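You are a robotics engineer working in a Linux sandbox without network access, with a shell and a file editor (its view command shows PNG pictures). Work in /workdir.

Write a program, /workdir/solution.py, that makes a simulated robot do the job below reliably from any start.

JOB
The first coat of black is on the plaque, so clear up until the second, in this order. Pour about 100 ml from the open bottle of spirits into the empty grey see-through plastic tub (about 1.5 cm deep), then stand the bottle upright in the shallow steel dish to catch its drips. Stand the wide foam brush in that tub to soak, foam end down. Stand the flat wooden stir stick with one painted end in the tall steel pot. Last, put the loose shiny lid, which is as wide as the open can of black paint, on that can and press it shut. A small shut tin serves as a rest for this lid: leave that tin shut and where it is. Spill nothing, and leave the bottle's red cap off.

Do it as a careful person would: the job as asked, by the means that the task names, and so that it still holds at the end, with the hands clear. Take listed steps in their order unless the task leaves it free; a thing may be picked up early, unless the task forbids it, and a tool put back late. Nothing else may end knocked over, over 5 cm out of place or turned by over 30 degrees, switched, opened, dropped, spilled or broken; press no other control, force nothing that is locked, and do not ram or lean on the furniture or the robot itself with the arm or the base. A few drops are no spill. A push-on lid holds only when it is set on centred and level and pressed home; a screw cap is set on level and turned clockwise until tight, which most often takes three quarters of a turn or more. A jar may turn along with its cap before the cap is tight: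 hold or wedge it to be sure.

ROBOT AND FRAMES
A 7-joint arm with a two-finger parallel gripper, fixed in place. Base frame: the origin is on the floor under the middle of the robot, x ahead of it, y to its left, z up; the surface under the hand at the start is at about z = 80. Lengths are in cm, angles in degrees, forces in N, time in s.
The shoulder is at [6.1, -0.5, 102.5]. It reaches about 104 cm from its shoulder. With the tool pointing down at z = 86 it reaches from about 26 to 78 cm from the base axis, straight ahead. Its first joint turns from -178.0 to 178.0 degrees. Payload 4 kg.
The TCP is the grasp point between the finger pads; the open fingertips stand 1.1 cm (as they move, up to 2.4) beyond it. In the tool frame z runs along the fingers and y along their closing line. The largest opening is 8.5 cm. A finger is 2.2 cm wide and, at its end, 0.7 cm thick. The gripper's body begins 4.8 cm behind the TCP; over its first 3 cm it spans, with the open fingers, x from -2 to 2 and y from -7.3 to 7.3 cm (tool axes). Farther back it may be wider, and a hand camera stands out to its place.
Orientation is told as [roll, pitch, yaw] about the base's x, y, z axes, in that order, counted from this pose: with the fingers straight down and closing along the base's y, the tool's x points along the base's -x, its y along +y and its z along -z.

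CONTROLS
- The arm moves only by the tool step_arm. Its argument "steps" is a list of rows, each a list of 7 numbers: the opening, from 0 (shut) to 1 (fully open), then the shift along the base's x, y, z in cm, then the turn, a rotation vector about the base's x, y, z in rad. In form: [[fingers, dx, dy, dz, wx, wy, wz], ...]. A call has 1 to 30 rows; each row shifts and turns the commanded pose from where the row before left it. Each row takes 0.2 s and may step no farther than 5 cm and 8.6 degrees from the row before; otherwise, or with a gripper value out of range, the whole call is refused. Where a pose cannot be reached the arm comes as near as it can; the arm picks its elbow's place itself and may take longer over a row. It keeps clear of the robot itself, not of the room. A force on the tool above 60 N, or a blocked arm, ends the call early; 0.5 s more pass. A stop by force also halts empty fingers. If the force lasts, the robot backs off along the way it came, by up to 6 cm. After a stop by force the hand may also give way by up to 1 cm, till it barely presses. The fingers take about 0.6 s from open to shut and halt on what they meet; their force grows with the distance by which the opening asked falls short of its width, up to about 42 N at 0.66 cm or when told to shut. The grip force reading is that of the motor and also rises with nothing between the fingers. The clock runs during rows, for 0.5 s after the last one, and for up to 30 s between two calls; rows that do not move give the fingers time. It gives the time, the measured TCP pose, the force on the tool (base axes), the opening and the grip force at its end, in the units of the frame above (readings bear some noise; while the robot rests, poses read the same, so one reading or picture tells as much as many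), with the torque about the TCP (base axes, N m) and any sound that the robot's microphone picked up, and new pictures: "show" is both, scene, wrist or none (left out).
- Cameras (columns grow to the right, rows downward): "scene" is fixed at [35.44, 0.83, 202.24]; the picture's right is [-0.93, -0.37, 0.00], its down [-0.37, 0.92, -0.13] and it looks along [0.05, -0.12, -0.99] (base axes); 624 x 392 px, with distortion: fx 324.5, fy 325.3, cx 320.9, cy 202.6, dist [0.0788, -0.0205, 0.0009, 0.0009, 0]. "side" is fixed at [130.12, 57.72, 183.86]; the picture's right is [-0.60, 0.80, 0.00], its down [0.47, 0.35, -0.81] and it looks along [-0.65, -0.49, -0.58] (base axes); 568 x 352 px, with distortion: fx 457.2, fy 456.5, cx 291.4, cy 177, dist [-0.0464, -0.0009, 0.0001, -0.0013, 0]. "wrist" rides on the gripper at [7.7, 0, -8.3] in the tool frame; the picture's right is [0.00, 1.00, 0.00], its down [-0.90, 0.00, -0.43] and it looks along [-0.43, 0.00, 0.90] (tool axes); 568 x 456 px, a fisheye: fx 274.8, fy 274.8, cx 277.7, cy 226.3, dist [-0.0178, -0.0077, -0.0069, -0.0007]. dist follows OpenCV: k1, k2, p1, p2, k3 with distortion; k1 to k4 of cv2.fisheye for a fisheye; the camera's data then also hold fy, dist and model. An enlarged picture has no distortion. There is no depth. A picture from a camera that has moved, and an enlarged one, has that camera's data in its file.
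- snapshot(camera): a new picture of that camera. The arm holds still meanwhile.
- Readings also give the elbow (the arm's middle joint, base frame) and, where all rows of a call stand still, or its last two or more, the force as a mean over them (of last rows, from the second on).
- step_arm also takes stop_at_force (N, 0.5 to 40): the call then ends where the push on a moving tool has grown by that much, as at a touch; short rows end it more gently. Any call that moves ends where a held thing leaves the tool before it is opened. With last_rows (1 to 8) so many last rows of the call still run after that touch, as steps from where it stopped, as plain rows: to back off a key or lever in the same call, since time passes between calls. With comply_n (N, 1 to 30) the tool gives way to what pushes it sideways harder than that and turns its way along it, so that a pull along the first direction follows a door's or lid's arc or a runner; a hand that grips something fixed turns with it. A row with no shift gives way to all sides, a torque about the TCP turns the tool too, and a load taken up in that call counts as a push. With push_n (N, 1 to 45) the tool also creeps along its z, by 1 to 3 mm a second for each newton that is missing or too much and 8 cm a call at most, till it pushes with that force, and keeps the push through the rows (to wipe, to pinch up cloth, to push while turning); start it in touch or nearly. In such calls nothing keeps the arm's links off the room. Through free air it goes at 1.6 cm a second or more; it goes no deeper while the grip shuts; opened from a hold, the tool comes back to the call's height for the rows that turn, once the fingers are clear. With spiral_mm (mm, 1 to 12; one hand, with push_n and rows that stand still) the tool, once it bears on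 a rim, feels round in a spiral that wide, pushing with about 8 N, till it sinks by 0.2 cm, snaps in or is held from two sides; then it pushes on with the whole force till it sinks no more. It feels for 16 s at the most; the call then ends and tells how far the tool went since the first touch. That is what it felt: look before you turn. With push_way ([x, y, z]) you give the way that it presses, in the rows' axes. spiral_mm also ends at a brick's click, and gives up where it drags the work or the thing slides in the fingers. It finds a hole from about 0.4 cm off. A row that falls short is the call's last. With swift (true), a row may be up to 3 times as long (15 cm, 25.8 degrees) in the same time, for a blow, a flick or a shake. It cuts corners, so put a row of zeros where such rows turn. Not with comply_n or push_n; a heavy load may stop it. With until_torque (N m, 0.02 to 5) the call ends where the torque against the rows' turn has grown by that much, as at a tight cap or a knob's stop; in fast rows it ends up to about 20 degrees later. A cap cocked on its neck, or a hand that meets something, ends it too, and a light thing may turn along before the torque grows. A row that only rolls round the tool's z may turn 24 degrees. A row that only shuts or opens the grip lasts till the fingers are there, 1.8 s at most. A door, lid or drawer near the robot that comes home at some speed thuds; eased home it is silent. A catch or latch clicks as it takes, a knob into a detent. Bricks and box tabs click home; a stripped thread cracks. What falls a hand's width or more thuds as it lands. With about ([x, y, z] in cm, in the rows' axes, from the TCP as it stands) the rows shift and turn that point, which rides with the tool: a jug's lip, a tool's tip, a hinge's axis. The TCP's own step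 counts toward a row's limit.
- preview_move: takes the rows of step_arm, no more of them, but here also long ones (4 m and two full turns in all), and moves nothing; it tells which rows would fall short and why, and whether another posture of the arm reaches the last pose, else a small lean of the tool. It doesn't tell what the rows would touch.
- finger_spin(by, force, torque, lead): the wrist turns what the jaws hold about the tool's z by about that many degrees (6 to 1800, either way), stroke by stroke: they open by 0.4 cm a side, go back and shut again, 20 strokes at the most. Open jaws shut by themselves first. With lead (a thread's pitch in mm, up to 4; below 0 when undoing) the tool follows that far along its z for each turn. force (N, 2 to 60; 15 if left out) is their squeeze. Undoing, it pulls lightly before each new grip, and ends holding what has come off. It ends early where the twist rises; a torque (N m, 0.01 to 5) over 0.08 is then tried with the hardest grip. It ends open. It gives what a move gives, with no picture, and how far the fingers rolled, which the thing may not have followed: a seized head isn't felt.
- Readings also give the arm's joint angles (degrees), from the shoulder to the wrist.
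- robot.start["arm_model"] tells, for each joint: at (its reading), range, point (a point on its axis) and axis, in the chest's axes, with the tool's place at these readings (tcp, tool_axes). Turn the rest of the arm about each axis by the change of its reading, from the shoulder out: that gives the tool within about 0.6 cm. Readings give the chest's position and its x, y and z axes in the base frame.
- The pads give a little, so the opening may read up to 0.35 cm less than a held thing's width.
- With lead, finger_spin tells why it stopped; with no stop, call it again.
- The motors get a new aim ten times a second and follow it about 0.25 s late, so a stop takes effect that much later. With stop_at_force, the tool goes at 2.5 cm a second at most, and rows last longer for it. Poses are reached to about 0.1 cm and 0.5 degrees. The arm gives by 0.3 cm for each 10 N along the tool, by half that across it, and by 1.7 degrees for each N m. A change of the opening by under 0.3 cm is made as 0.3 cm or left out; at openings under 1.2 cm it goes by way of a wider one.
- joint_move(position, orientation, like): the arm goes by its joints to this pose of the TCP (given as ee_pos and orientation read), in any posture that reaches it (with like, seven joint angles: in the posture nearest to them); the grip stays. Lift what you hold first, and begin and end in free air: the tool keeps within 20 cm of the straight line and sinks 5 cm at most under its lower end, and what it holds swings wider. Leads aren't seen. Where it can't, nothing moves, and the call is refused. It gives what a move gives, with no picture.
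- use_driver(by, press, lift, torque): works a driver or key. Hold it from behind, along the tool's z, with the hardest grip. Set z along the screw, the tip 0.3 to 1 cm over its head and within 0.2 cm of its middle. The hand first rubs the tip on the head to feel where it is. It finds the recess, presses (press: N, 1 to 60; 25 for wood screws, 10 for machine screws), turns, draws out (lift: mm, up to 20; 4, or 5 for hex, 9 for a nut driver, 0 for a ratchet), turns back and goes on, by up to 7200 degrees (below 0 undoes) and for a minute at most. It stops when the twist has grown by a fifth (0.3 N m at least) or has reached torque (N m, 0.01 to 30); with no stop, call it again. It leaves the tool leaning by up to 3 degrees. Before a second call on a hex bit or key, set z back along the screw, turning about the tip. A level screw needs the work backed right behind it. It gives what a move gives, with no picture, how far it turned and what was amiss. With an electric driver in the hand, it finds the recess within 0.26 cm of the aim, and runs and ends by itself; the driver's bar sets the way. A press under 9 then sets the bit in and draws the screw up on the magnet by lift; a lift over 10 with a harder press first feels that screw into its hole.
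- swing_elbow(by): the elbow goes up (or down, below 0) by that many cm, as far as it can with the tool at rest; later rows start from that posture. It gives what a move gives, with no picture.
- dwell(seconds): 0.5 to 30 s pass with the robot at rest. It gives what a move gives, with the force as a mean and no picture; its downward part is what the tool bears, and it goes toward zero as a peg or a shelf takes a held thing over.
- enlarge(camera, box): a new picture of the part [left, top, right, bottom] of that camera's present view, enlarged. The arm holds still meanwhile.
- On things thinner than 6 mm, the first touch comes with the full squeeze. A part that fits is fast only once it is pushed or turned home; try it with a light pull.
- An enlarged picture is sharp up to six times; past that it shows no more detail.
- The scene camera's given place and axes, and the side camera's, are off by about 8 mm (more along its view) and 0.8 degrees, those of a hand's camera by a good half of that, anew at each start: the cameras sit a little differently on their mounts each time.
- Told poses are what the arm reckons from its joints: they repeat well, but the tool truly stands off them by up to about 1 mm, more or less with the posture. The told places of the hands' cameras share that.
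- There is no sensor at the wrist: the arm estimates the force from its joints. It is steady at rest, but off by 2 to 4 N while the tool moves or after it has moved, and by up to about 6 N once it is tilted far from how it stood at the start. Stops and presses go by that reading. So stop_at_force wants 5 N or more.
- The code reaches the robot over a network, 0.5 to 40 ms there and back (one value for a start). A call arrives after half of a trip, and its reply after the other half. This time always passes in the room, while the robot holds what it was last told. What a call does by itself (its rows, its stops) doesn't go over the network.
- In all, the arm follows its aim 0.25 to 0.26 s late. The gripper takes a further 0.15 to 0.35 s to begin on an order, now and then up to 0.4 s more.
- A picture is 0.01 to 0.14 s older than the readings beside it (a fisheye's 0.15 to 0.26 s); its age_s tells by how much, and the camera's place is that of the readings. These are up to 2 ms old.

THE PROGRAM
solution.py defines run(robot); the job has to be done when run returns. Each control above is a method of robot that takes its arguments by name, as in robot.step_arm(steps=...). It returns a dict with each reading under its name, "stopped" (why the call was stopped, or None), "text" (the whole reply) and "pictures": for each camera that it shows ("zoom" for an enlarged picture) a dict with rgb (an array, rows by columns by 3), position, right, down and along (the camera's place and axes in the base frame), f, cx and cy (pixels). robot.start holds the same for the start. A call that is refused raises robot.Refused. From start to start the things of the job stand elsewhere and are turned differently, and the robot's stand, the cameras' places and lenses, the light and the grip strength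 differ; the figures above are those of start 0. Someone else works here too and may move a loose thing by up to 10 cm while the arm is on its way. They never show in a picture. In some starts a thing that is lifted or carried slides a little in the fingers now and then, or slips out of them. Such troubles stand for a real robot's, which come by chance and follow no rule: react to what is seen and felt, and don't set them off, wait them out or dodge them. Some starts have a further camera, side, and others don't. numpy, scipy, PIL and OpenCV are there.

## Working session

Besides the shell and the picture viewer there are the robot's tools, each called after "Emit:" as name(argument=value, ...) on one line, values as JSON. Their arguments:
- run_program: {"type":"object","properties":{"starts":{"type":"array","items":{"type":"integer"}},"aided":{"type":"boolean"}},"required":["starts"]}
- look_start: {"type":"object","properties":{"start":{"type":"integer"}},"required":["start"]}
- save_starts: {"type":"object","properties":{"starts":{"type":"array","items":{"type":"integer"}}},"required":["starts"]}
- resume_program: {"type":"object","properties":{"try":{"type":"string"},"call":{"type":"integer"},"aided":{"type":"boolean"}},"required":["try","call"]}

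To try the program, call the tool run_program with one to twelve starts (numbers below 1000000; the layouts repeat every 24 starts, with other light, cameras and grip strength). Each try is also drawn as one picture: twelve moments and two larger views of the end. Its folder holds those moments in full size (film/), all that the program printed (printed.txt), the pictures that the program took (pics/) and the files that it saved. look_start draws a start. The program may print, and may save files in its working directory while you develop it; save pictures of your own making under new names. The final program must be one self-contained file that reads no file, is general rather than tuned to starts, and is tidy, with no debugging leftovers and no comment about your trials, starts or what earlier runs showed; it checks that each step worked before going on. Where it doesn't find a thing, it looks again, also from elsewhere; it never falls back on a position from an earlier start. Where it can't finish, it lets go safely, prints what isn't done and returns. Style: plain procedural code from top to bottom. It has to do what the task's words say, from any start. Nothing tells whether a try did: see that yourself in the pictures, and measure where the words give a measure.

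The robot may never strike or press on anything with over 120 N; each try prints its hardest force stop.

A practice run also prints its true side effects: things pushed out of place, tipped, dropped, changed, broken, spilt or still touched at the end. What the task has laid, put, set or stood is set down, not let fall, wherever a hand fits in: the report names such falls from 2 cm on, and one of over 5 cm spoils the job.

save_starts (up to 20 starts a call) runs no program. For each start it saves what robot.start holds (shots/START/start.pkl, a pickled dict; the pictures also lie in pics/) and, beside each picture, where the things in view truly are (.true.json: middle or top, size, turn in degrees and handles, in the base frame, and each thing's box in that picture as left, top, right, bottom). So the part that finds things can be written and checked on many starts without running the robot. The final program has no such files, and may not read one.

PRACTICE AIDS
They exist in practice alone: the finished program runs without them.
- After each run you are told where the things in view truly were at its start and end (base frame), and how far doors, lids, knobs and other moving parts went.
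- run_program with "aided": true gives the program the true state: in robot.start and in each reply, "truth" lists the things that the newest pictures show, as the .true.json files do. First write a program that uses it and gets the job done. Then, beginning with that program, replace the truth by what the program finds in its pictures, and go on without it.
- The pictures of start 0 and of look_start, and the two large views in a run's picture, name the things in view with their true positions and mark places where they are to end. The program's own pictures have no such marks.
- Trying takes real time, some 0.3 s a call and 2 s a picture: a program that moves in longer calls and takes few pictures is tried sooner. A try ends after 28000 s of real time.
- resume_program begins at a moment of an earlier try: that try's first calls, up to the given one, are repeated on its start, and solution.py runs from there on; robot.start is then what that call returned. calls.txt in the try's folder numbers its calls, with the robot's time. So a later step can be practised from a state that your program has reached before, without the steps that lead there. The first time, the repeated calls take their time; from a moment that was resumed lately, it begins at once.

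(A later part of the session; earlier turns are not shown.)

View /workdir/runs/038_start177/film.png

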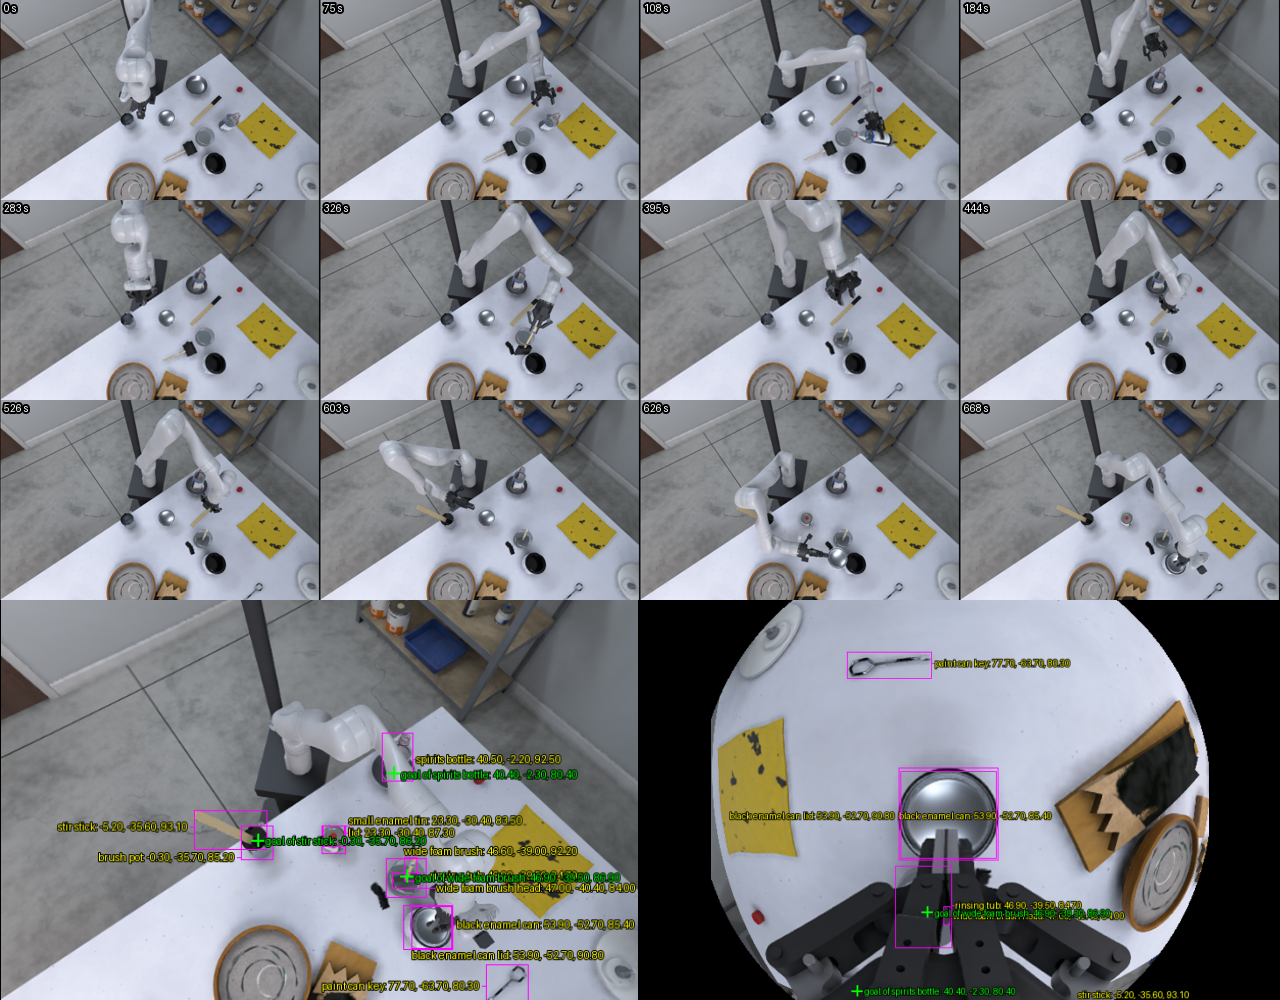

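```bash
cd /workdir && cp final.py final_038.py && cp -r src src_038 && cat src/c_4long.py src/c_5held.py src/d_stand.py
```

```text
# ---------------------------------------------------------------- seeing the brush and the stick

# Along each, from its middle: where the bare wood begins and ends, and where the black part ends; half the
# width and half the thickness of the wood; half the width of the black part; height and rise (cm per cm) as it lies.
BARS = {"brush": {"from": -9.2, "to": 5.3, "tip": 11.8, "half": 0.55, "thin": 0.55, "broad": 3.7,
                  "height": 0.8, "rise": 0.03},
        "stick": {"from": -15.0, "to": 6.5, "tip": 15.0, "half": 1.35, "thin": 0.22, "broad": 1.35,
                  "height": 0.35, "rise": 0.0}}
FLOOR = 0.3        # the height of the floor of the tub and of the pot
BAR_SHOWS = 0.33   # the least score of a pose that fits


def standing_parts():
    return [np.vstack([ring(things[name], radius, at, 12) for at in (0, height)])
            for name, (radius, height) in BULK.items() if name in things and name != "cap"]


def table_maps(views, middle, half):
    """Maps of the table's pale wood, warm colours, black and any wood, as the views show it together."""
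    grid, total, weights = plane(middle, half, COARSE, 0.5), 0.0, 1e-3
    for view in views:
        colour, shown = sampled(masked(view, standing_parts()), grid)
        rays = eye_of(view) - grid
        distance = np.linalg.norm(rays, axis=2)
        weight = (shown * np.minimum(view["f"] * rays[..., 2] / distance ** 2, 6.0) ** 2)[..., None]
        kinds = [tint(colour, "pale wood"), tint(colour, "warm"),
                 between(colour.max(2), 0.6, 0.35), tint(colour, "wood")]
        total, weights = total + weight * np.dstack(kinds), weights + weight
    return (total / weights).astype(np.float32)


def bar_search(maps, name, middle):
    """The best score, middle and direction for the brush or stick lying on the table."""
    bar = BARS[name]
    spots = np.argwhere(cv2.blur(maps[..., 0], (2, 2)) - 0.5 * cv2.blur(maps[..., 1], (21, 21)) > 0.25)[:, ::-1]
    if not len(spots):
        return 0.0, None, None
    spots = spots[::len(spots) // 5000 + 1].astype(np.float32)
    centre = (bar["from"] + bar["to"]) / 2
    wood, black = np.linspace(bar["from"] + 0.5, bar["to"] - 0.5, 12), np.linspace(bar["to"] + 1, bar["tip"] - 1, 4)
    inner, outer = bar["half"] - 0.5, bar["half"] + 0.8
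    probes = [[(s, t) for s in lengths for t in widths] for lengths, widths in (
        (wood, (-inner, inner)), (wood, (outer,)), (wood, (-outer,)),
        (black, (0.7 - bar["broad"], bar["broad"] - 0.7)), ((bar["from"] - 1, bar["to"] + 1), (-inner, inner)))]
    best = 0.0, None, None
    for heading in range(0, 360, 3):
        axes = np.array([level(heading), level(heading + 90)])[:, :2]
        inside, left, right, tip, ends = (
            cv2.remap(maps, spots[:, None] + ((np.array(part) - [centre, 0]) @ axes / COARSE).astype(np.float32),
                      None, cv2.INTER_LINEAR).mean(1) for part in probes)
        scores = (inside[:, 0] - np.maximum(left[:, 1], right[:, 1]) - 0.3 * ends[:, 0]) * (0.3 + 0.7 * tip[:, 2])
        if scores.max() > best[0]:
            place = middle + (spots[scores.argmax()] - len(maps) // 2) * COARSE - centre * axes[0]
            best = float(scores.max()), point(place, bar["height"]), unit(level(heading) + bar["rise"] * UP)
    return best


def bar_scores(view, wood, name, middles, alongs, flats):
    """For each pose of the brush or stick: how well its wood stands out in a view, and how much shows."""
    bar = BARS[name]
    across, wide = (units(np.cross(alongs, way)) for way in (eye_of(view) - middles, flats))
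    halves = np.sqrt(bar["thin"] ** 2 + (bar["half"] ** 2 - bar["thin"] ** 2) * (across * wide).sum(1) ** 2)
    edges = [(s, side, 0, side) for s in np.linspace(bar["from"] + 0.6, bar["to"] - 0.6, 12) for side in (-1, 1)]
    edges += [(bar[end], share, way, 0) for end, way in (("from", -1), ("to", 1)) for share in (-0.4, 0, 0.4)]
    lengths, shares, endways, sideways = np.tile(np.transpose(edges), 6)
    outwards = np.repeat([-0.12, -0.3, -0.5, 0.12, 0.3, 0.5], len(edges))
    widths = np.outer(halves, shares) + np.maximum(outwards, -halves[:, None]) * sideways
    points = (middles[:, None] + (lengths + outwards * endways)[:, None] * alongs[:, None]
              + widths[..., None] * across[:, None])
    values, shown = (part.reshape(len(middles), 2, -1) for part in sampled(dict(view, colour=wood), points))
    steps, shown = values[:, 0] - values[:, 1], shown.all(1)
    lopsided = np.abs(steps[:, 0:24:2] - steps[:, 1:24:2]) * shown[:, 0:24:2] * shown[:, 1:24:2]
    return np.array([(steps * shown).mean(1) - lopsided.sum(1) / 50, shown.mean(1)]) * between(halves, 0, 0.55)


def twisted(alongs, flat, angles):
    """The normals of a bar's flat side, turned about its length by these angles (rad)."""
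    return np.cos(angles)[:, None] * flat + np.sin(angles)[:, None] * units(np.cross(alongs, flat))


def best_amounts(scores, count):
    """The best score of a row of amounts, each usually within 1 or so, and that row."""
    chance = np.random.default_rng(0)
    mean, spread = np.zeros(count), np.eye(count)
    for _ in range(12):
        amounts = chance.multivariate_normal(mean, spread, 400)
        found = scores(amounts)
        best = np.argsort(0.002 * (amounts ** 2).sum(1) - found)[:40]
        mean, spread = amounts[best].mean(0), 1.5 * np.cov(amounts[best].T)
    return float(found[best].mean()), mean


def bar_fit(views, name, middle, along, moves, flat=UP, twist=0.0):
    """Fit the pose of the brush or stick to the views. Gives the score, the middle and the direction.

    Each row of moves is a way in which it may be off: a shift of its middle and one of its direction.
    Its flat side may be turned by about the twist (rad).
    """
    views = [view for view in views if bar_scores(view, view["clear"], name, middle[None], along[None], flat)[1] > 0.2]
    if not views:
        return 0.0, middle, along
    woods = [tint(view["colour"], "pale wood") for view in views]
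    rays = [eye_of(view) - middle for view in views]
    weights = [min(view["f"] / np.linalg.norm(ray), 15.0) * (1.01 - (unit(ray) @ along) ** 2)
               for view, ray in zip(views, rays)]

    def posed(amounts):
        changes = amounts[:, :-1] @ moves
        alongs = units(along + changes[:, 3:])
        return middle + changes[:, :3], alongs, twisted(alongs, flat, twist * amounts[:, -1])

    def scores(amounts):
        found, shown = sum(weight * bar_scores(view, wood, name, *posed(amounts))
                           for view, wood, weight in zip(views, woods, weights))
        return found / np.maximum(shown, 0.5 * sum(weights))

    score, amounts = best_amounts(scores, len(moves) + 1)
    return score, *(part[0] for part in posed(amounts[None])[:2])


def free_moves(along, across, slide, aside, swing, heave, tilt):
    """Moves for bar_fit: shifts along, across and square to both, and turns to the last two sides."""
    square, none = np.cross(along, across), np.zeros(3)
    return np.array([np.concatenate(pair) for pair in (
        (slide * along, none), (aside * across, none), (none, swing * across),
        (heave * square, none), (none, tilt * square))])


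def tip_scores(views, name, middles, alongs):
    """For each pose of the brush or stick: how likely it is that the black part is at that end of the wood."""
    lengths = np.geomspace(0.8, BARS[name]["tip"] - BARS[name]["to"] - 1, 6) + BARS[name]["to"]
    tips = middles[:, None] + alongs[:, None] * lengths[:, None]
    dark, shown = sum(np.array([between(colour.max(2), 0.65, 0.3) * shows, shows]).sum(2)
                      for colour, shows in (sampled(view, tips) for view in views))
    return (0.5 + (dark + 1) / (shown + 2)) * (tips[:, -1, 2] > TABLE - 1) * (alongs[:, 2] < 0.7)


def best_of_guesses(views, name, middles, alongs, count):
    """Fit the brush or stick from the best few of many poses that differ. Gives what bar_fit gives."""
    flats = twisted(alongs, UP, np.random.default_rng(0).uniform(-1.6, 1.6, len(alongs)))
    found, shown = sum(bar_scores(view, tint(view["colour"], "pale wood"), name, middles, alongs, flats)
                       for view in views)
    scores, fits = found / (shown + 1) * tip_scores(views, name, middles, alongs), []
    for _ in range(count):
        best = scores.argmax()
        moves = free_moves(alongs[best], unit(np.cross(UP, alongs[best] + 1e-6)), 1.0, 0.3, 0.04, 0.4, 0.05)
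        fits.append(bar_fit(views, name, middles[best], alongs[best], moves, flats[best], 0.5))
        scores[(np.linalg.norm(middles - middles[best], axis=1) < 5) & (alongs @ alongs[best] > 0.95)] = -1
    return max(fits, key=lambda fit: fit[0])


def bar_in_vessel(views, name, vessel):
    """Fit the brush or stick as it would lean in a vessel. Gives what bar_fit gives."""
    radius, height, _ = CIRCLES[vessel][0]
    chance = np.random.default_rng(0)
    floor = np.vstack([ring(things[vessel], (radius - 0.6) * share ** 0.5, FLOOR) for share in np.linspace(0, 1, 20)])
    tips = chance.choice(floor, 6000)
    alongs = units(tips - chance.choice(ring(things[vessel], radius - 0.6, height, 180), len(tips)))
    return best_of_guesses(views, name, tips - BARS[name]["tip"] * alongs, alongs, 2)


def bar_anyhow(views, name, near):
    """Fit the brush or stick in any pose near a place, from where the views agree on wood. Gives what bar_fit gives."""
    bar, grid = BARS[name], np.vstack([plane(near, 25, 0.5, height) for height in np.arange(0.5, 27, 0.5)])
    woods = (sampled(dict(view, colour=tint(view["colour"], "lone wood")), grid) for view in views)
    found, shown = sum(np.array([values * shows, shows]) for values, shows in woods)
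    agreed = (found / (shown + 0.7)).reshape(-1, grid.shape[1], grid.shape[1])
    agreed -= ndimage.grey_opening(agreed, (1, *[int(4 * bar["half"]) + 2] * 2))
    spots = grid[(agreed.reshape(shown.shape) > 0.25) & (shown > 1)]
    ends = np.random.default_rng(0).choice(spots, (2, 200000)) if len(spots) else np.zeros((2, 0, 3))
    lengths = np.linalg.norm(ends[1] - ends[0], axis=1) / (bar["to"] - bar["from"])
    ends = ends[:, (lengths > 0.5) & (lengths < 1.05)]
    if not ends.size:
        return 0.0, None, None
    cells = (np.linspace(*ends, 12) - grid[0, 0]).T[::-1] / 0.5
    filled = ndimage.map_coordinates(agreed, cells, order=0)
    ends = ends[:, np.argsort(-np.minimum(filled, 0.5).sum(1))[:3000]]
    ends = np.concatenate([ends, ends[::-1]], 1)
    alongs = units(ends[1] - ends[0])
    score, middle, along = best_of_guesses(views, name, ends[0] - bar["from"] * alongs, alongs, 3)
    middles, alongs = np.array([middle, middle + (bar["from"] + bar["to"]) * along]), np.array([along, -along])
    best = np.argmax(tip_scores(views, name, middles, alongs))
    return score, middles[best], alongs[best]


def boards_in(maps, middle):
    """Low cylinders that cover the boards and plaques in the table's maps."""
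    wide = cv2.morphologyEx((maps[..., 3] > 0.5).astype(np.uint8), cv2.MORPH_CLOSE, np.ones((5, 5), np.uint8))
    depth = ndimage.distance_transform_edt(ndimage.binary_fill_holes(wide)) * COARSE
    grid, cylinders = plane(middle, len(maps) // 2 * COARSE, COARSE, 0)[..., :2], []
    depth[np.linalg.norm(grid - arm["shoulder"][:2], axis=2) > 85] = 0
    while depth.max() > 2.0 and len(cylinders) < 10:
        centre, radius = grid.reshape(-1, 2)[depth.argmax()], depth.max()
        cylinders.append((*centre, radius + 0.5, TABLE + 4.0))
        depth[np.linalg.norm(grid - centre, axis=2) < radius + 0.5] = 0
    return cylinders


# ---------------------------------------------------------------- seeing the bottle in the hand, and the liquid

def grip_height(view, last):
    """How high on the bottle the fingers are, by its label's top and its neck's ring; None if these don't show."""
    red, _, blue = cv2.split(view["colour"])
    marks = np.dstack([between((blue - red) / (blue + 0.1), 0.08, 0.5), tint(view["colour"], "red")])
    (label, top, _), _, (neck, collar, _), _ = CIRCLES["bottle"]
    circles = [(label, top + way * step) for way in (-1, 1) for step in (0.06, 0.2, 0.6)] + [(neck, collar)]
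    probes = np.vstack([ring((0, 0), radius, height - top - TABLE, 36) for radius, height in circles])
    upright = arm["pose"][1] @ aimed(0, BOTTLE_DIP).T

    def scores(amounts):
        leans = Rotation.from_rotvec(np.outer(0.04 * amounts[:, 3], [0, 1, 0])).as_matrix()
        points = probes @ leans + (amounts[:, None, :3] * [0.3, 0.1, 2.0] + (top - last) * UP)
        pixels = project(view, arm["pose"][0] + points @ upright.T).astype(np.float32)
        values = cv2.remap(marks, pixels, None, cv2.INTER_LINEAR).reshape(len(amounts), 7, -1, 2).mean(2)
        return (values[:, :3, 0] - values[:, 3:6, 0]).mean(1) + 0.2 * values[:, 6, 1]

    score, amounts = best_amounts(scores, 4)
    print("  hold", round(score, 2), amounts * [0.3, 0.1, -2, 2.3] + [0, 0, last, 0])  # DEV
    return last - 2.0 * amounts[2] if score > 0.15 else None


def liquid_line(view, expected):
    """The height of the liquid's dark line on the tub's far wall, near the one expected; None if it doesn't show."""
    place, sights = pinned([view], "tub", things["tub"], 0.8)
    radius, rim, _ = CIRCLES["tub"][0]
    eye, heights = eye_of(view), np.arange(0.5, 4.5, 0.03)
    outwards = np.array([level(heading_of(place - eye[:2]) + angle) for angle in range(-50, 51)])
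    wall = point(place, 0) + (radius - 0.2) * outwards + heights[:, None, None] * UP
    colour, shown = sampled(view, wall)
    mouth = wall + (eye - wall) * (TABLE + rim - wall[..., 2:]) / (eye[2] - wall[..., 2:])
    shown &= np.linalg.norm(mouth[..., :2] - place, axis=2) < radius - 0.4
    steps = ndimage.gaussian_filter(np.log(colour[..., 0] + 0.05), (2.5, 3), order=(1, 0))
    strength = (np.tanh(steps / 0.02) * shown).sum(1).clip(0) / np.maximum(shown.sum(1), 40)
    best = heights[np.argmax(strength * np.exp(-((heights - expected) / 1.3) ** 2))]
    edges = (strength == ndimage.maximum_filter(strength, 5)) & (strength > 0.4) & (np.abs(heights - best) < 0.8)
    if not sights or not edges.any():
        return None
    topmost = heights[edges].max()   # glints make further edges under it
    return float(np.average(heights, weights=strength ** 2 * (np.abs(heights - topmost) < 0.15)))


# ---------------------------------------------------------------- ways to handle the brush and the stick

# "holds" (along it, from its middle) and "dips" are the ways to grip it. The fingers are opened to "around"
# and asked to shut to "squeeze". It is stood with its tip "aside" of the vessel's middle, leaning by "lean",
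# and then settles at a slant of about "slant".
LONG = {"brush": {"around": 4.0, "squeeze": 0.0, "holds": (-4, -6.5, -2.5), "dips": (55, 70, 90),
                  "into": "tub", "aside": 0.0, "lean": 9.0, "slant": 37.0},
        "stick": {"around": 4.2, "squeeze": 2.2, "holds": (-4, -2, -6, -8, 0, -10, -12, 1.5), "dips": (90, 75),
                  "into": "pot", "aside": 0.8, "lean": 12.0, "slant": 33.0}}
LIFT = 14.0   # how high the brush and the stick are carried
# Ways to carry them: the point about which the butt is raised (0: the fingers, 1: the tip), the shares of the time
# at which it has arrived and at which the raising begins, and how far the way bulges to the left and upwards.
CARRIES = [(1, 0.6, 0.55, 0, 0), (1, 0.6, 0.55, -14, 0), (1, 0.6, 0.55, 14, 0), (1, 0.7, 0.2, 0, 0),
           (0, 1.0, 0.55, 0, 0), (0, 1.0, 0.55, -14, 0), (0, 1.0, 0.55, 14, 0), (0, 1.0, 0.2, 0, 0),
           (0, 1.0, 0.4, 0, 12)]
COMPASS = np.array([level(heading)[:2] for heading in range(0, 360, 10)])


def finger_balls(gap):
    return SHUT_FINGERS[[0, 0, 1, 2]] + np.outer([1, -1, 0.7, -0.7], [0, gap / 2, 0, 0])


def lowest_corner(axes, gap):
    """From the TCP to the lowest edge of the fingertips."""
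    return finger_reach(gap) * axes[:, 2] - 1.1 * axes[:, 0] * np.sign(np.round(axes[2, 0], 2))


def long_grips(name, anywhere, *_):
    """Options to take the brush or stick so that it can be stood or, with anywhere, by any part of its bare wood."""
    shape, middle, along = LONG[name], things[name]["middle"], things[name]["along"]
    holds, dips, fingers, options = shape["holds"], shape["dips"], finger_balls(shape["around"]), []
    if anywhere:
        holds = sorted(np.arange(BARS[name]["from"] + 1, BARS[name]["to"] - 1, 1.5), key=abs)
        dips = (90, 70, 110, 55, 125, 40, 140)
    for rank, where in enumerate(holds):
        for steepness, dip in enumerate(dips):
            for roll in (0, 180):
                axes, spot = aimed(heading_of(along), dip, roll), middle + along * where
                depth = max(spot[2] - TABLE - 1.3, 0.0)
                hold = point(spot, depth + 0.1) - lowest_corner(axes, 2 * BARS[name]["half"]), axes
                ready, lifted = shifted(hold, 10 * UP), shifted(hold, max(LIFT - depth, 10) * UP)
                under = ["boards", "table"] + ["stick"] * anywhere
                under += ["turntable" for tray in in_way.get("turntable", []) if apart(spot, tray) < 9]
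                options.append({"hold": hold, "ready": ready, "lifted": lifted,
                                "cost": 0.3 * rank + 0.8 * steepness + roll / 400,
                                "held": {"middle": axes.T @ (middle - hold[0]), "along": axes.T @ along},
                                "legs": [leg([lifted, ready], fingers, [name]),
                                         leg(line(ready, hold) + line(hold, lifted), fingers, [name, *under])]})
    return options


def long_load(name, held):
    bar = BARS[name]
    return np.array([(*(held["middle"] + held["along"] * s), bar["broad"] + 0.5 if s > bar["to"] else 1.6)
                     for s in np.linspace(bar["from"] + 1, bar["tip"] - 1.5, 9)])


def leaning(name, heading, slant):
    """The middle and the direction of the brush or stick where it leans on its vessel's rim."""
    radius, height, _ = CIRCLES[LONG[name]["into"]][0]
    rim = point(things[LONG[name]["into"]], height) + level(heading) * (radius - 0.5)
    along = turn(level(heading + 90), slant) @ -UP
    return rim + along * ((height - FLOOR) / -along[2] - BARS[name]["tip"]), along


def bar_cylinders(name, middle, along):
    """Cylinders that cover the brush or stick."""
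    spots = middle + np.outer(np.linspace(BARS[name]["from"] + 1, BARS[name]["to"], 4), along)
    return [(x, y, 2.8, z + (1.5 if z > TABLE + 3 else 0.5)) for x, y, z in spots]


def fall_risk(name, poses, held):
    """How badly the held thing would fall on this way: onto other things, off the bench, or beside its vessel."""
    tcps, tools = (np.array(part) for part in zip(*poses))
    middles, alongs, vessel = tcps + tools @ held["middle"], tools @ held["along"], things[LONG[name]["into"]]
    names, cylinders = obstacles()
    others = cylinders[[other not in ("table", "stand", name) for other in names]]
    gaps = np.linalg.norm(middles[:, None, :2] - others[:, :2], axis=2) - others[:, 2]
    beyond = (middles[:, :2] @ COMPASS.T - (others[:, :2] @ COMPASS.T).max(0)).max(1)
    beside = between(np.linalg.norm((middles + BARS[name]["tip"] * alongs)[:, :2] - vessel, axis=1), 1, 4)
    mishaps = 0.15 + np.exp(-gaps.min(1).clip(0) / 4) + between(beyond, -10, 10) + 2 * np.abs(alongs[:, 2])
    return float((mishaps * (0.3 + 0.7 * beside)) @ (middles[:, 2] - TABLE) / 20)


def long_carries(start, end, tip):
    """Ways to carry a long thing to the end with its tip kept low, turning it first and raising its butt last."""
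    yaw = wrapped(heading_of(end[1][:, 1]) - heading_of(start[1][:, 1]))
    lying = turn(UP, yaw) @ start[1]
    spin = turn_between(lying, end[1])
    first, last = [(tcp + tool @ tip)[2] for tcp, tool in (start, end)]
    for pivot, arrival, delay, bulge, rise in CARRIES:
        shift = end[0] + pivot * (end[1] - lying) @ tip - start[0]
        count = int(max((np.linalg.norm(shift[:2]) + abs(bulge) + 2 * rise) / arrival / 6, abs(yaw) / arrival / 15,
                        np.linalg.norm(spin) / (1 - delay) / 0.25)) + 1
        share = np.arange(1, count + 1)[:, None] / count
        gone = between(share, 0, arrival)
        raised = Rotation.from_rotvec(between(share, delay, 1) * spin).as_matrix() @ lying
        tools = Rotation.from_rotvec((between(share, 0, 0.8 * arrival) - 1) * np.radians(yaw) * UP).as_matrix() @ raised
        tcps = (start[0] + gone * shift - pivot * (raised - lying) @ tip
                + np.sin(np.pi * gone) * bulge * level(heading_of(shift) + 90))
        tip_heights = np.interp(share[:, 0], [0, 0.2, 0.8, 1], [first, first + rise, last + rise, last])
        tcps[:, 2] = tip_heights - tools[:, 2] @ tip
        yield list(zip(tcps, tools))


def long_lays(name, start, held):
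    """Options to lay the held thing down nearby, where there is room round it."""
    balls, options = np.vstack([SHUT_FINGERS, long_load(name, held)]), []
    drop = (start[0] + balls[:, :3] @ start[1].T)[:, 2].min() - TABLE - 0.5
    for shift in [distance * level(heading) for distance in (10, 17, 25, 35) for heading in range(0, 360, 30)]:
        over, laid = shifted(start, shift), shifted(start, shift - drop * UP)
        options.append({"laid": laid, "cost": 3 * fall_risk(name, [over], held), "legs": [
            leg(line(start, over), balls, [name, LONG[name]["into"]]),
            leg([laid], balls + [0, 0, 0, 1], [name, "table"])]})
    return options


def long_stands(name, start, held):
    """Options to stand the held thing in its vessel, leaning away from the hand or towards it."""
    shape, vessel = LONG[name], things[LONG[name]["into"]]
    own = [held["along"], unit(np.cross(held["along"], np.cross([0, 1, 0], held["along"])))]
    tip, balls = held["middle"] + BARS[name]["tip"] * held["along"], np.vstack([SHUT_FINGERS, long_load(name, held)])
    later = [things["lid"], things["can"], (things["lid"] + things["can"]) / 2]   # where the hand has yet to go
    later += [place - 15 * level(bearing(place))[:2] for place in later[:2]]
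    if name == "brush":
        later += [things["stick"]["middle"] + things["stick"]["along"] * s for s in (-9, -4)]
    options = []
    for heading in range(0, 360, 15):
        across = level(heading + 90)
        down = turn(across, shape["lean"]) @ -UP
        butt = bar_cylinders(name, *leaning(name, heading, shape["slant"]))[0]
        crowding = sum(np.exp(-apart(butt, place) / 8) for place in later)
        for side in (-1, 1):
            axes = Rotation.align_vectors([down, side * across], own)[0].as_matrix()
            stood = point(vessel, FLOOR) + level(heading) * shape["aside"] - axes @ tip, axes
            above = shifted(stood, (BULK[shape["into"]][1] + 3.0) * UP)
            towards_hand = axes[:, 2] @ level(heading) < 0
            letting_go = leg(line(above, stood) + line(stood, backed(stood, 7)),
                             finger_balls(shape["around"] + 1), [name])
            options += [{"stood": stood, "above": above, "heading": heading,
                         "cost": 4 * crowding + 0.8 * towards_hand + 0.3 * fall_risk(name, way, held),
                         "legs": [leg(way, balls, [name, shape["into"]]), letting_go]}
                        for way in long_carries(start, above, tip)]
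    return options
```

```bash
cd /workdir && cat src/f_1look.py src/d_lid.py src/x_dev.py src/e19.py
```

```text
# ---------------------------------------------------------------- keeping track of the things

# The headings and dips from which the hand looks over the bench; the second round is for what the first missed.
SURVEYS = [[(55, 72), (25, 52), (-10, 75), (-45, 52), (-78, 72)],
           [(-95, 55), (-60, 70), (-25, 45), (5, 62), (35, 45), (60, 58)]]
BENCH, BENCH_HALF = np.array([25.0, -10.0]), 80
seen = {}   # for each round thing, its sightings since it last moved


def glance(camera="wrist"):
    return as_view(arm["robot"].snapshot(camera=camera)["pictures"][camera], camera)


def look(cameras=None):
    """Fresh views, taken with the arm at rest."""
    pause(0.5)
    return [glance(camera) for camera in cameras or arm["cameras"]]


def enlarged(view, middle, half):
    """A sharper view of what lies within half (cm) of a point; the view itself if it doesn't show the point."""
    pixel, size = project(view, middle), np.array(view["clear"].shape[::-1])
    margin = half * view["f"] / np.linalg.norm(middle - view["position"])
    if (pixel < 0).any() or (pixel > size).any():
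        return view
    box = np.concatenate([np.maximum(pixel - margin, 0), np.minimum(pixel + margin, size)]).astype(int)
    try:
        picture = arm["robot"].enlarge(camera=view["camera"], box=box.tolist())["pictures"]["zoom"]
    except arm["robot"].Refused:
        return view
    return as_view(picture, view["camera"], view["white"])


def loaded_fingers():
    """The balls that cover the fingers and what they hold."""
    held = arm["held"]
    return np.vstack([OPEN_FINGERS if held["gap"] > 4 else SHUT_FINGERS, held["load"]]) if held else OPEN_FINGERS


def held_names():
    return [arm["held"]["name"]] if arm["held"] else []


def past_load(views):
    """The views without what the hand holds."""
    tcp, tool = arm["pose"]
    balls = arm["held"]["load"] if arm["held"] else []
    return [masked(view, [tcp + tool @ ball[:3] + BALL * (ball[3] - 0.5) for ball in balls]) for view in views]


def record(name, sights):
    """Keep new sightings of a thing: all from the hand, and the latest from each fixed camera."""
    fixed = {sight["view"]["camera"] for sight in sights} - {"wrist"}
    seen[name] = [sight for sight in seen.get(name, [])[-9:] if sight["view"]["camera"] not in fixed] + sights


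def recalibrate():
    places = {name: things[name] for name, sights in seen.items() if sights}
    things.update(calibrate([sight for name in places for sight in seen[name]], places))


def locate(name, views):
    """Bring a round thing's place up to date. Gives whether it was seen."""
    fit = spotted(past_load(views), name)
    if fit is None:
        return False
    place, sights = fit
    shifts = [np.linalg.norm(misfit(sight, things[name])) * sight["doubt"] * sight["grain"] for sight in sights]
    if np.median(shifts) > 0.6:
        seen[name], things[name] = [], place
    record(name, sights)
    things[name] = place_from(seen[name], things[name])
    return True


def note_bar(name, middle, along):
    things[name], in_way[name] = {"middle": middle, "along": along}, bar_cylinders(name, middle, along)


def is_propped(middle):
    return middle[2] > TABLE + 4


def fit_lying(name, views, middle, along):
    """Fit the brush or stick where it lies, at the height and slope given. Gives what bar_fit gives."""
    views = views if is_propped(middle) else [masked(view, standing_parts()) for view in views]
    return bar_fit(views, name, middle, along, free_moves(along, unit(np.cross(UP, along)), 0.6, 0.5, 0.04, 1e-3, 1e-3))


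def bar_flat(views, name, near, half):
    """Fit the brush or stick as it would lie flat on the table, within half of a place. Gives what bar_fit gives."""
    found, middle, along = bar_search(table_maps(views, near, half), name, near)
    return fit_lying(name, views, middle, along) if found > 0.38 else (0.0, None, None)


def locate_lying(name, views, near, half):
    """Update the pose of the brush or stick: lying as it was, or flat on the table. Gives whether it was seen."""
    score, middle, along = fit_lying(name, views, **things[name]) if name in things else (0.0, None, None)
    if score < BAR_SHOWS or not is_propped(middle):
        flat = bar_flat(views, name, near, half)
        if flat[0] > 0.9 * score:
            score, middle, along = flat
    if score > BAR_SHOWS:
        note_bar(name, middle, along)
    return score > BAR_SHOWS


def sighted(name, views):
    if name in BARS:
        return locate_lying(name, views, things[name]["middle"][:2], 30)
    return locate(name, views)


def refresh(views):
    """Bring the places of all round things up to date, and with them the cameras' mounts."""
    for name in list(seen):
        locate(name, views)
    recalibrate()
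    if "bottle" not in seen:
        things["bottle"] = things["dish"]
    if "lid" in seen:
        things["tin"] = things["lid"]


def overview(stops):
    """Views of the bench from high up, or from as near to each stop as the arm gets."""
    views = []
    for heading, dip in stops:
        wrist = point(arm["shoulder"] + 27 * level(heading), 75), aimed(heading, dip)
        with suppress(NoWay):
            travel(postures(backed(wrist, -WRIST_BACK))[0])
        views += look(["wrist"])
    return views + look([camera for camera in arm["cameras"] if camera != "wrist"])


def identify(views):
    """Find all things in the views, and calibrate the cameras by them. Gives the names of those not found."""
    places = {}
    for name in CIRCLES:
        places.update({name: place for score, place in search(views, name, BENCH, BENCH_HALF, 1.2)[::-1]
                       if score > LIKELY[name] and all(apart(place, spot) > CIRCLES[other][0][0] + 1.5
                                                       for other, spot in places.items())})
    if "turntable" in places:
        in_way["turntable"] = [(*places.pop("turntable"), 13.7, TABLE + 7.6)]
    things.update(places)
    for reach in (1.5, 0.6):
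        seen.clear()
        for name in set(CLEAR) & set(places):
            sights = [sighting(view, name, things[name], reach * (1 if view["camera"] == "wrist" else 2))
                      for view in views]
            sights = [sight for sight in sights if sight and sight["score"] > 0.7 * CLEAR[name]]
            if sights:
                seen[name] = sights
        if seen:
            recalibrate()
    if "lid" in seen:
        things["tin"] = things["lid"]
    in_way["boards"] = boards_in(table_maps(views, BENCH, BENCH_HALF), BENCH)
    return ([name for name in CLEAR if name not in seen]
            + [name for name in BARS if not locate_lying(name, views, BENCH, BENCH_HALF)])


def survey():
    views = []
    for stops in SURVEYS:
        views += overview(stops)
        missing = identify(views)
        if not missing:
            return
    raise Trouble("not found: " + ", ".join(missing))


def kept_level():
    """Whether the hand holds a thing that it must not tip."""
    return bool(arm["held"]) and arm["held"]["name"] in ("bottle", "lid")


def peeks(target, slope, view, start, _):
    """Options to bring the hand's camera to where it looks down on a point, past the fingers and their load."""
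    rays = [unit([aside, -up, 1]) @ view["axes"] for aside in (0, -0.5, 0.5, -0.95, 0.95) for up in (0.05, 0.35)]
    rays = [start[1].T @ ray for ray in rays if sampled(view, (view["position"] + 30 * ray + 4 * BALL)[None])[1].all()]
    if kept_level():
        heading, taken = heading_of(start[1][:, 2]), arm["held"]["taken"][1]
        upright = turn(UP, heading - heading_of(taken[:, 2])) @ taken
        stances = [turn(level(heading + 90), nod) @ upright @ turn(UP, roll)
                   for nod in (0, 12, 24) for roll in (0, -20, 20, -38, 38)]
    else:
        stances = [aimed(bearing(target), dip) for dip in range(10, 91, 10)]
    options = []
    for axes, ray in product([turn(UP, swing) @ stance for swing in (0, -35, 35, -70, 70) for stance in stances], rays):
        miss = abs(np.degrees(np.arcsin(-axes[2] @ ray)) - slope)
        for distance in (35, 45) if miss < 7 else ():
            end = target - axes @ (WRIST_CAMERA + distance * ray), axes
            options.append({"cost": miss / 8 + distance / 15, "legs": [
                leg(carried(start, end, 0) if kept_level() else [end], loaded_fingers(), held_names())]})
    return options


def peek(target, slope=58):
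    """Move to where the hand's camera sees a point well, and give fresh views."""
    view = past_load([glance()])[0]
    option = plan([partial(peeks, target, slope, view)], "look from nearby", anew=not kept_level())
    if kept_level():
        follow(option["legs"], cm=2.5, degrees=5)
    else:
        begin(option, loaded_fingers())
    return look()


def middle_of(name):
    return things[name]["middle"] if name in BARS else point(things[name], BULK[name][1] / 2)


def find(name):
    """Make sure of where a thing is, looking from elsewhere if need be."""
    views = look()
    if not arm["held"]:
        refresh(views)
    if sighted(name, views) or sighted(name, peek(middle_of(name))):
        return
    for stops in SURVEYS if not arm["held"] else ():
        views = overview(stops)
        if locate_lying(name, views, BENCH, BENCH_HALF) if name in BARS else locate(name, views):
            return
    raise Trouble(f"the {name} is not to be seen")


# ---------------------------------------------------------------- ways to handle the lid

LID_RADIUS = 5.15
LID_REST = 7.85         # the height of the lid's middle on the tin
LID_HALF = 0.35         # half its thickness
CAN_TOP, CAN_SEAT = 10.9, 10.5   # the heights of the can's lip and of the seat within it
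LID_BITE = 1.15         # how far the fingertips reach over the lid's edge
LID_GAP = 2.6           # how wide the fingers open to take it
LID_LOOSE = 2.0         # and to let it go


def lid_load(held):
    return np.array([(*(held + 3.2 * np.array([np.cos(a), 0, np.sin(a)])), 2.3) for a in np.radians(range(0, 360, 60))])


def lid_grips(*_):
    options, beyond = [], LID_RADIUS - LID_BITE + finger_reach(2 * LID_HALF)
    for offset in range(-165, 166, 10):
        for roll in (-90, 90):
            axes = aimed(bearing(things["lid"]) + offset, 0, roll)
            hold = backed((point(things["lid"], LID_REST), axes), beyond)
            ready = backed(hold, 4)
            above, lifted = shifted(ready, 10 * UP), shifted(hold, 6 * UP)
            options.append({"hold": hold, "ready": ready, "lifted": lifted, "held": np.array([0, 0, beyond]), "legs": [
                leg([above] + line(above, ready), SHUT_FINGERS),
                leg(line(ready, hold) + line(hold, lifted), SHUT_FINGERS, ["lid", "tin"])]})
    return options


def lid_sets(start, held):
    """Options to set the lid's far edge on the can's seat and to let its near edge slide off the lower finger.

    The opened hand tips down, so that the finger is a ramp and does not drag the lid away. It nudges
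    the lid up to the far lip, draws back, and pushes the near edge off the lip.
    """
    options, balls = [], np.vstack([SHUT_FINGERS, lid_load(held)])
    for heading in bearing(things["can"]) + np.arange(-90, 91, 15):
        ahead, roll, over = level(heading), -90 * np.sign(start[1][2, 1]), aimed(heading, 14)[:, 0]
        axes, tipping = aimed(heading, 14, roll), turn(level(heading + 90), 26)
        far_edge = point(things["can"], CAN_SEAT + 0.1) + (LID_RADIUS - 0.45) * ahead
        middle = far_edge - LID_RADIUS * axes[:, 2] + LID_HALF * over
        laid, near_edge = (middle - axes @ held, axes), middle - LID_RADIUS * axes[:, 2] - LID_LOOSE / 2 * over
        tipped = near_edge + tipping @ (laid[0] - near_edge), tipping @ axes
        tip = tipping @ (finger_reach(LID_LOOSE) * axes[:, 2] - LID_LOOSE / 2 * over)
        pushed = point(things["can"], CAN_TOP + 0.7) - (LID_RADIUS - 0.3) * ahead - tip, tipped[1]
        freeing = [tipped, shifted(tipped, 0.8 * ahead), shifted(tipped, 0.3 * UP - 3 * ahead),
                   shifted(pushed, -2 * ahead), pushed, backed(pushed, 3)]
        above, level_axes = shifted(laid, 2.5 * UP), aimed(heading, 0, roll)
        beside = point(things["can"], CAN_TOP + 5) - 11 * ahead - level_axes @ held, level_axes
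        options += [{"laid": laid, "above": above, "freeing": freeing, "cost": rise / 20, "legs": [
            leg(carried(start, beside, rise), balls, ["lid", "tin"]),
            leg(line(beside, above), balls, ["lid", "can"]),
            leg(line(laid, tipped) + freeing[1:], SHUT_FINGERS, ["lid", "can"])]} for rise in (1, 11, 21)]
    return options


def lid_presses(sweep, *_):
    """Options to set the shut fingertips on the middle of the lid.

    With sweep they first circle in on its edge, to push it off the can's lip wherever it rests on that.
    """
    options = []
    for dip in (90, 70, 55, 40):
        for offset in range(-90, 91, 30):
            axes = aimed(bearing(things["can"]) + offset, dip)
            touch = point(things["can"], CAN_SEAT + 2 * LID_HALF) - lowest_corner(axes, 0), axes
            circling = [shifted(touch, 0.08 * UP + max(9 - angle / 200, LID_RADIUS + 0.4) * level(angle))
                        for angle in range(0, 1081, 15)]
            way = [shifted(circling[0], 3 * UP), *circling, shifted(circling[-1], 3 * UP)] if sweep else []
            above = shifted(touch, 12 * UP)
            options.append({"touch": touch, "above": above, "way": way, "cost": abs(dip - 70) / 20, "legs": [
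                leg([above], SHUT_FINGERS),
                leg(line(above, touch) + way[1:26:2], SHUT_FINGERS, ["can", "lid"])]})
    return options

import pickle, sys, time, json, os
LOG=[]; TR={}
NAMES={'spirits bottle':'bottle','rinsing tub':'tub','steel parts dish':'dish','dish':'dish','brush pot':'pot','black enamel can':'can','black enamel can lid':'lid','small enamel tin':'tin','lid':'cap','wide foam brush':'brush','stir stick':'stick','turntable tray':'turntable'}
STD={'time_s','ee_pos','orientation','contact_force','ft_torque','finger_gap','gripper_force','joint angles','elbow','chest position','chest axes','truth','pictures','text','stopped','mean force',"joints allow a turn about the tool's z of"}
def eat(r):
    for t in r.get('truth') or []:
        TR[t['name']]=t
def truth_things(tr=None):
    for n,t in (tr or TR).items():
        k=NAMES.get(n)
        if k is None: continue
        c=np.array(t.get('centre') or t['top'],float)
        if k in('brush','stick'): things[k]={'middle':c[:2],'heading':t['yaw']}
        elif k=='turntable': in_way['clutter']=[(c[0],c[1],13,87)]
        else: things[k]=c[:2]
    if 'lid' in things and 'tin' not in things: things['tin']=things['lid']
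class Spy:
    def __init__(s,robot): s.r=robot; s.start=robot.start; s.Refused=robot.Refused; s.n=0; eat(robot.start)
    def __getattr__(s,name):
        def f(**kw):
            try: r=getattr(s.r,name)(**kw)
            except s.Refused as e: CALLS.write(f'REFUSED {name} {str(kw)[:400]} {e}\n'); raise
            s.n+=1; eat(r)
            LOG.append((s.n,name,kw,{k:v for k,v in r.items() if k!='pictures'}))
            if 'ee_pos' in r:
                ex={k[:90]:str(v)[:120] for k,v in r.items() if k not in STD}
                CALLS.write(f"{s.n} {name} t={r['time_s']} p={r['ee_pos']} o={r['orientation']} F={r.get('mean force',r['contact_force'])} gap={r['finger_gap']} g={r['gripper_force']} q={[round(x) for x in r['joint angles']]} {r['stopped'] or ''} {ex or ''}\n")
            return r
        return f
def dev_start(robot):
    global CALLS
    sys.stdout=open('out.txt','w',buffering=1); CALLS=open('spy.txt','w',buffering=1)
    np.set_printoptions(suppress=True,precision=2,linewidth=160)
    if 'arm_model' not in robot.start: robot.start['arm_model']=pickle.load(open('/workdir/shots/0/start.pkl','rb'))['arm_model']
    return Spy(robot)
def dev_setup(robot):
    robot=dev_start(robot); arm['robot']=robot; load_model(robot.start); noted(robot.start); arm['aim']=arm['pose']; arm['opening']=1.0 if robot.start['gripper_force']<5 and robot.start['finger_gap']>.5 else 0.0
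    return robot
def dump(): pickle.dump(LOG,open('log.pkl','wb'))
def brief(tag=''):
    r=arm['reply']; print(tag,r['time_s'],r['ee_pos'],'F',r.get('mean force',r['contact_force']),'T',r['ft_torque'],'gap',r['finger_gap'],r['gripper_force'],r['stopped'] or '',{k:v for k,v in r.items() if k not in STD} or '')
def dproject(c,P):
    d=np.asarray(P,float)-c['position']; x,y,z=d@c['right'],d@c['down'],d@c['along']
    x,y=x/z,y/z; r2=x*x+y*y; k=c.get('dist')
    if c.get('model')=='fisheye':
        r=np.sqrt(r2)+1e-9; t=np.arctan(r); s=t*(1+k[0]*t**2+k[1]*t**4+k[2]*t**6+k[3]*t**8)/r; x,y=x*s,y*s
    elif k is not None:
        s=1+k[0]*r2+k[1]*r2**2+k[4]*r2**3; x,y=x*s+2*k[2]*x*y+k[3]*(r2+2*x*x),y*s+k[2]*(r2+2*y*y)+2*k[3]*x*y
    return np.stack([c['cx']+c['f']*x,c['cy']+c.get('fy',c['f'])*y],-1)
def snap(c='wrist'): return arm['robot'].snapshot(camera=c)['pictures'][c]
FIX={}
def dzoom(name,P,half):
    if name=='wrist': c=snap()
    else:
        if name not in FIX: FIX[name]=snap(name)
        c=FIX[name]
    u,v=dproject(c,P); h=half*c['f']/np.linalg.norm(np.array(P)-c['position']); H,W=c['rgb'].shape[:2]
    try: return arm['robot'].enlarge(camera=name,box=[int(max(0,u-h)),int(max(0,v-h*.7)),int(min(W,u+h)),int(min(H,v+h*.7))])['pictures']['zoom']
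    except arm['robot'].Refused as e: print('zoom refused',e)
def offline(n):
    import glob
    s=pickle.load(open(f'/workdir/shots/{n}/start.pkl','rb')); tr={}
    for m in (n,n+24,n-24):
        for f in glob.glob(f'/workdir/shots/{m}/pics/*true.json'):
            for t in json.load(open(f))['things']: tr.setdefault(t['name'],t)
    things.clear(); in_way.clear(); load_model(s); noted(s); arm['aim']=arm['pose']; truth_things(tr)
    if 'lid' not in things: things['lid']=things['tin']=np.array([26.9,-26.9])
    return s,tr
def loadpic(f):
    f=f.replace('.png',''); c=json.load(open(f+'.json'))
    for k in('position','right','down','along','dist'):
        if k in c: c[k]=np.array(c[k],float)
    c['rgb']=np.ascontiguousarray(cv2.imread(f+'.png')[:,:,::-1]); return c
def circ(c,r,h,n=90):
    a=np.linspace(0,2*np.pi,n,endpoint=False); return np.stack([c[0]+r*np.cos(a),c[1]+r*np.sin(a),np.full(n,TABLE+h)],-1)
def draw(c,sets,sc=2,proj=None):
    im=cv2.resize(np.ascontiguousarray(c['rgb'][:,:,::-1]),None,fx=sc,fy=sc,interpolation=cv2.INTER_CUBIC)
    cols=[(0,0,255),(0,255,0),(255,0,0),(0,255,255),(255,0,255),(255,255,0)]
    for i,P in enumerate(sets):
        for u,v in ((proj or dproject)(c,P).reshape(-1,2)+.5)*sc-.5:
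            if np.isfinite(u+v) and abs(u)+abs(v)<1e5: cv2.circle(im,(int(round(u)),int(round(v))),1,cols[i%6],-1)
    return im

def true_hold(name):
    tcp,tool=arm['pose']; out=[]
    for k,v in TR.items():
        if NAMES.get(k)==name or (name=='brush' and k.endswith('brush head')): out.append(tool.T@(np.array(v['centre'])-tcp))
    return out
def dev_line():
    m=middle_of('tub'); V=peek(m,50); z=past_load([enlarged(V[0],m,8)])[0]; e=LINE_OF_NONE+likely(spirits['poured'])/ML_PER_CM
    print('empty-hand line',liquid_line(z,e),'expected',round(e,2)); SEEN.append(('empty',z))
    if len(V)>2: SEEN.append(('side',enlarged(V[2],m,8)))
    pickle.dump({'seen':[(a,{k:v for k,v in b.items() if k!='colour'}) for a,b in SEEN],'things':dict(things),'mounts':mounts,'spirits':spirits},open('data.pkl','wb'))

HOLDS=[]
def dev_hold(name,views):
    HOLDS.append(dict(name=name,views=[{k:v for k,v in b.items() if k!='colour'} for b in views],pose=arm['pose'],held=dict(arm['held']),truth=true_hold(name),mounts={k:v.copy() for k,v in mounts.items()}))
    pickle.dump(HOLDS,open('holds.pkl','wb'))
real_run=run
def run(robot):
    import traceback
    robot=dev_start(robot)
    print('cameras',list(robot.start['pictures']))
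    if int(np.asarray(robot.start['pictures']['wrist']['rgb']).sum())%2: robot.start['pictures'].pop('side',None); print('NO SIDE')
    def wrap(name):
        f=globals()[name]
        def g(*a,**k):
            t=time.process_time(); CALLS.write(f'# {name} {a[:1] if a and isinstance(a[0],str) else ""}\n')
            r=f(*a,**k)
            if name=='plan': print('plan',a[1],round(r['total'],1),'idx',r['index'],f'{time.process_time()-t:.1f}s')
            if name=='survey': print({k:(np.round(v,2) if k not in BARS else v) for k,v in things.items()},mounts['wrist'],len(in_way['boards']))
            if name=='peek': print('peeked',a[0])
            pickle.dump((things,in_way,mounts,seen,spirits,{k:v for k,v in arm.items() if k not in('robot','reply')},astray),open(f'state_{robot.n}.pkl','wb')) if name in STEPS else 0
            return r
        globals()[name]=g
    STEPS=('survey','pour','stand_bottle','stand_long','lay_lid','recover')
    for n in STEPS+('plan','peek','find','approach','bring','press_lid','grasp'): wrap(n)
    try: real_run(robot)
    except Exception: print(traceback.format_exc()[-1500:])
```

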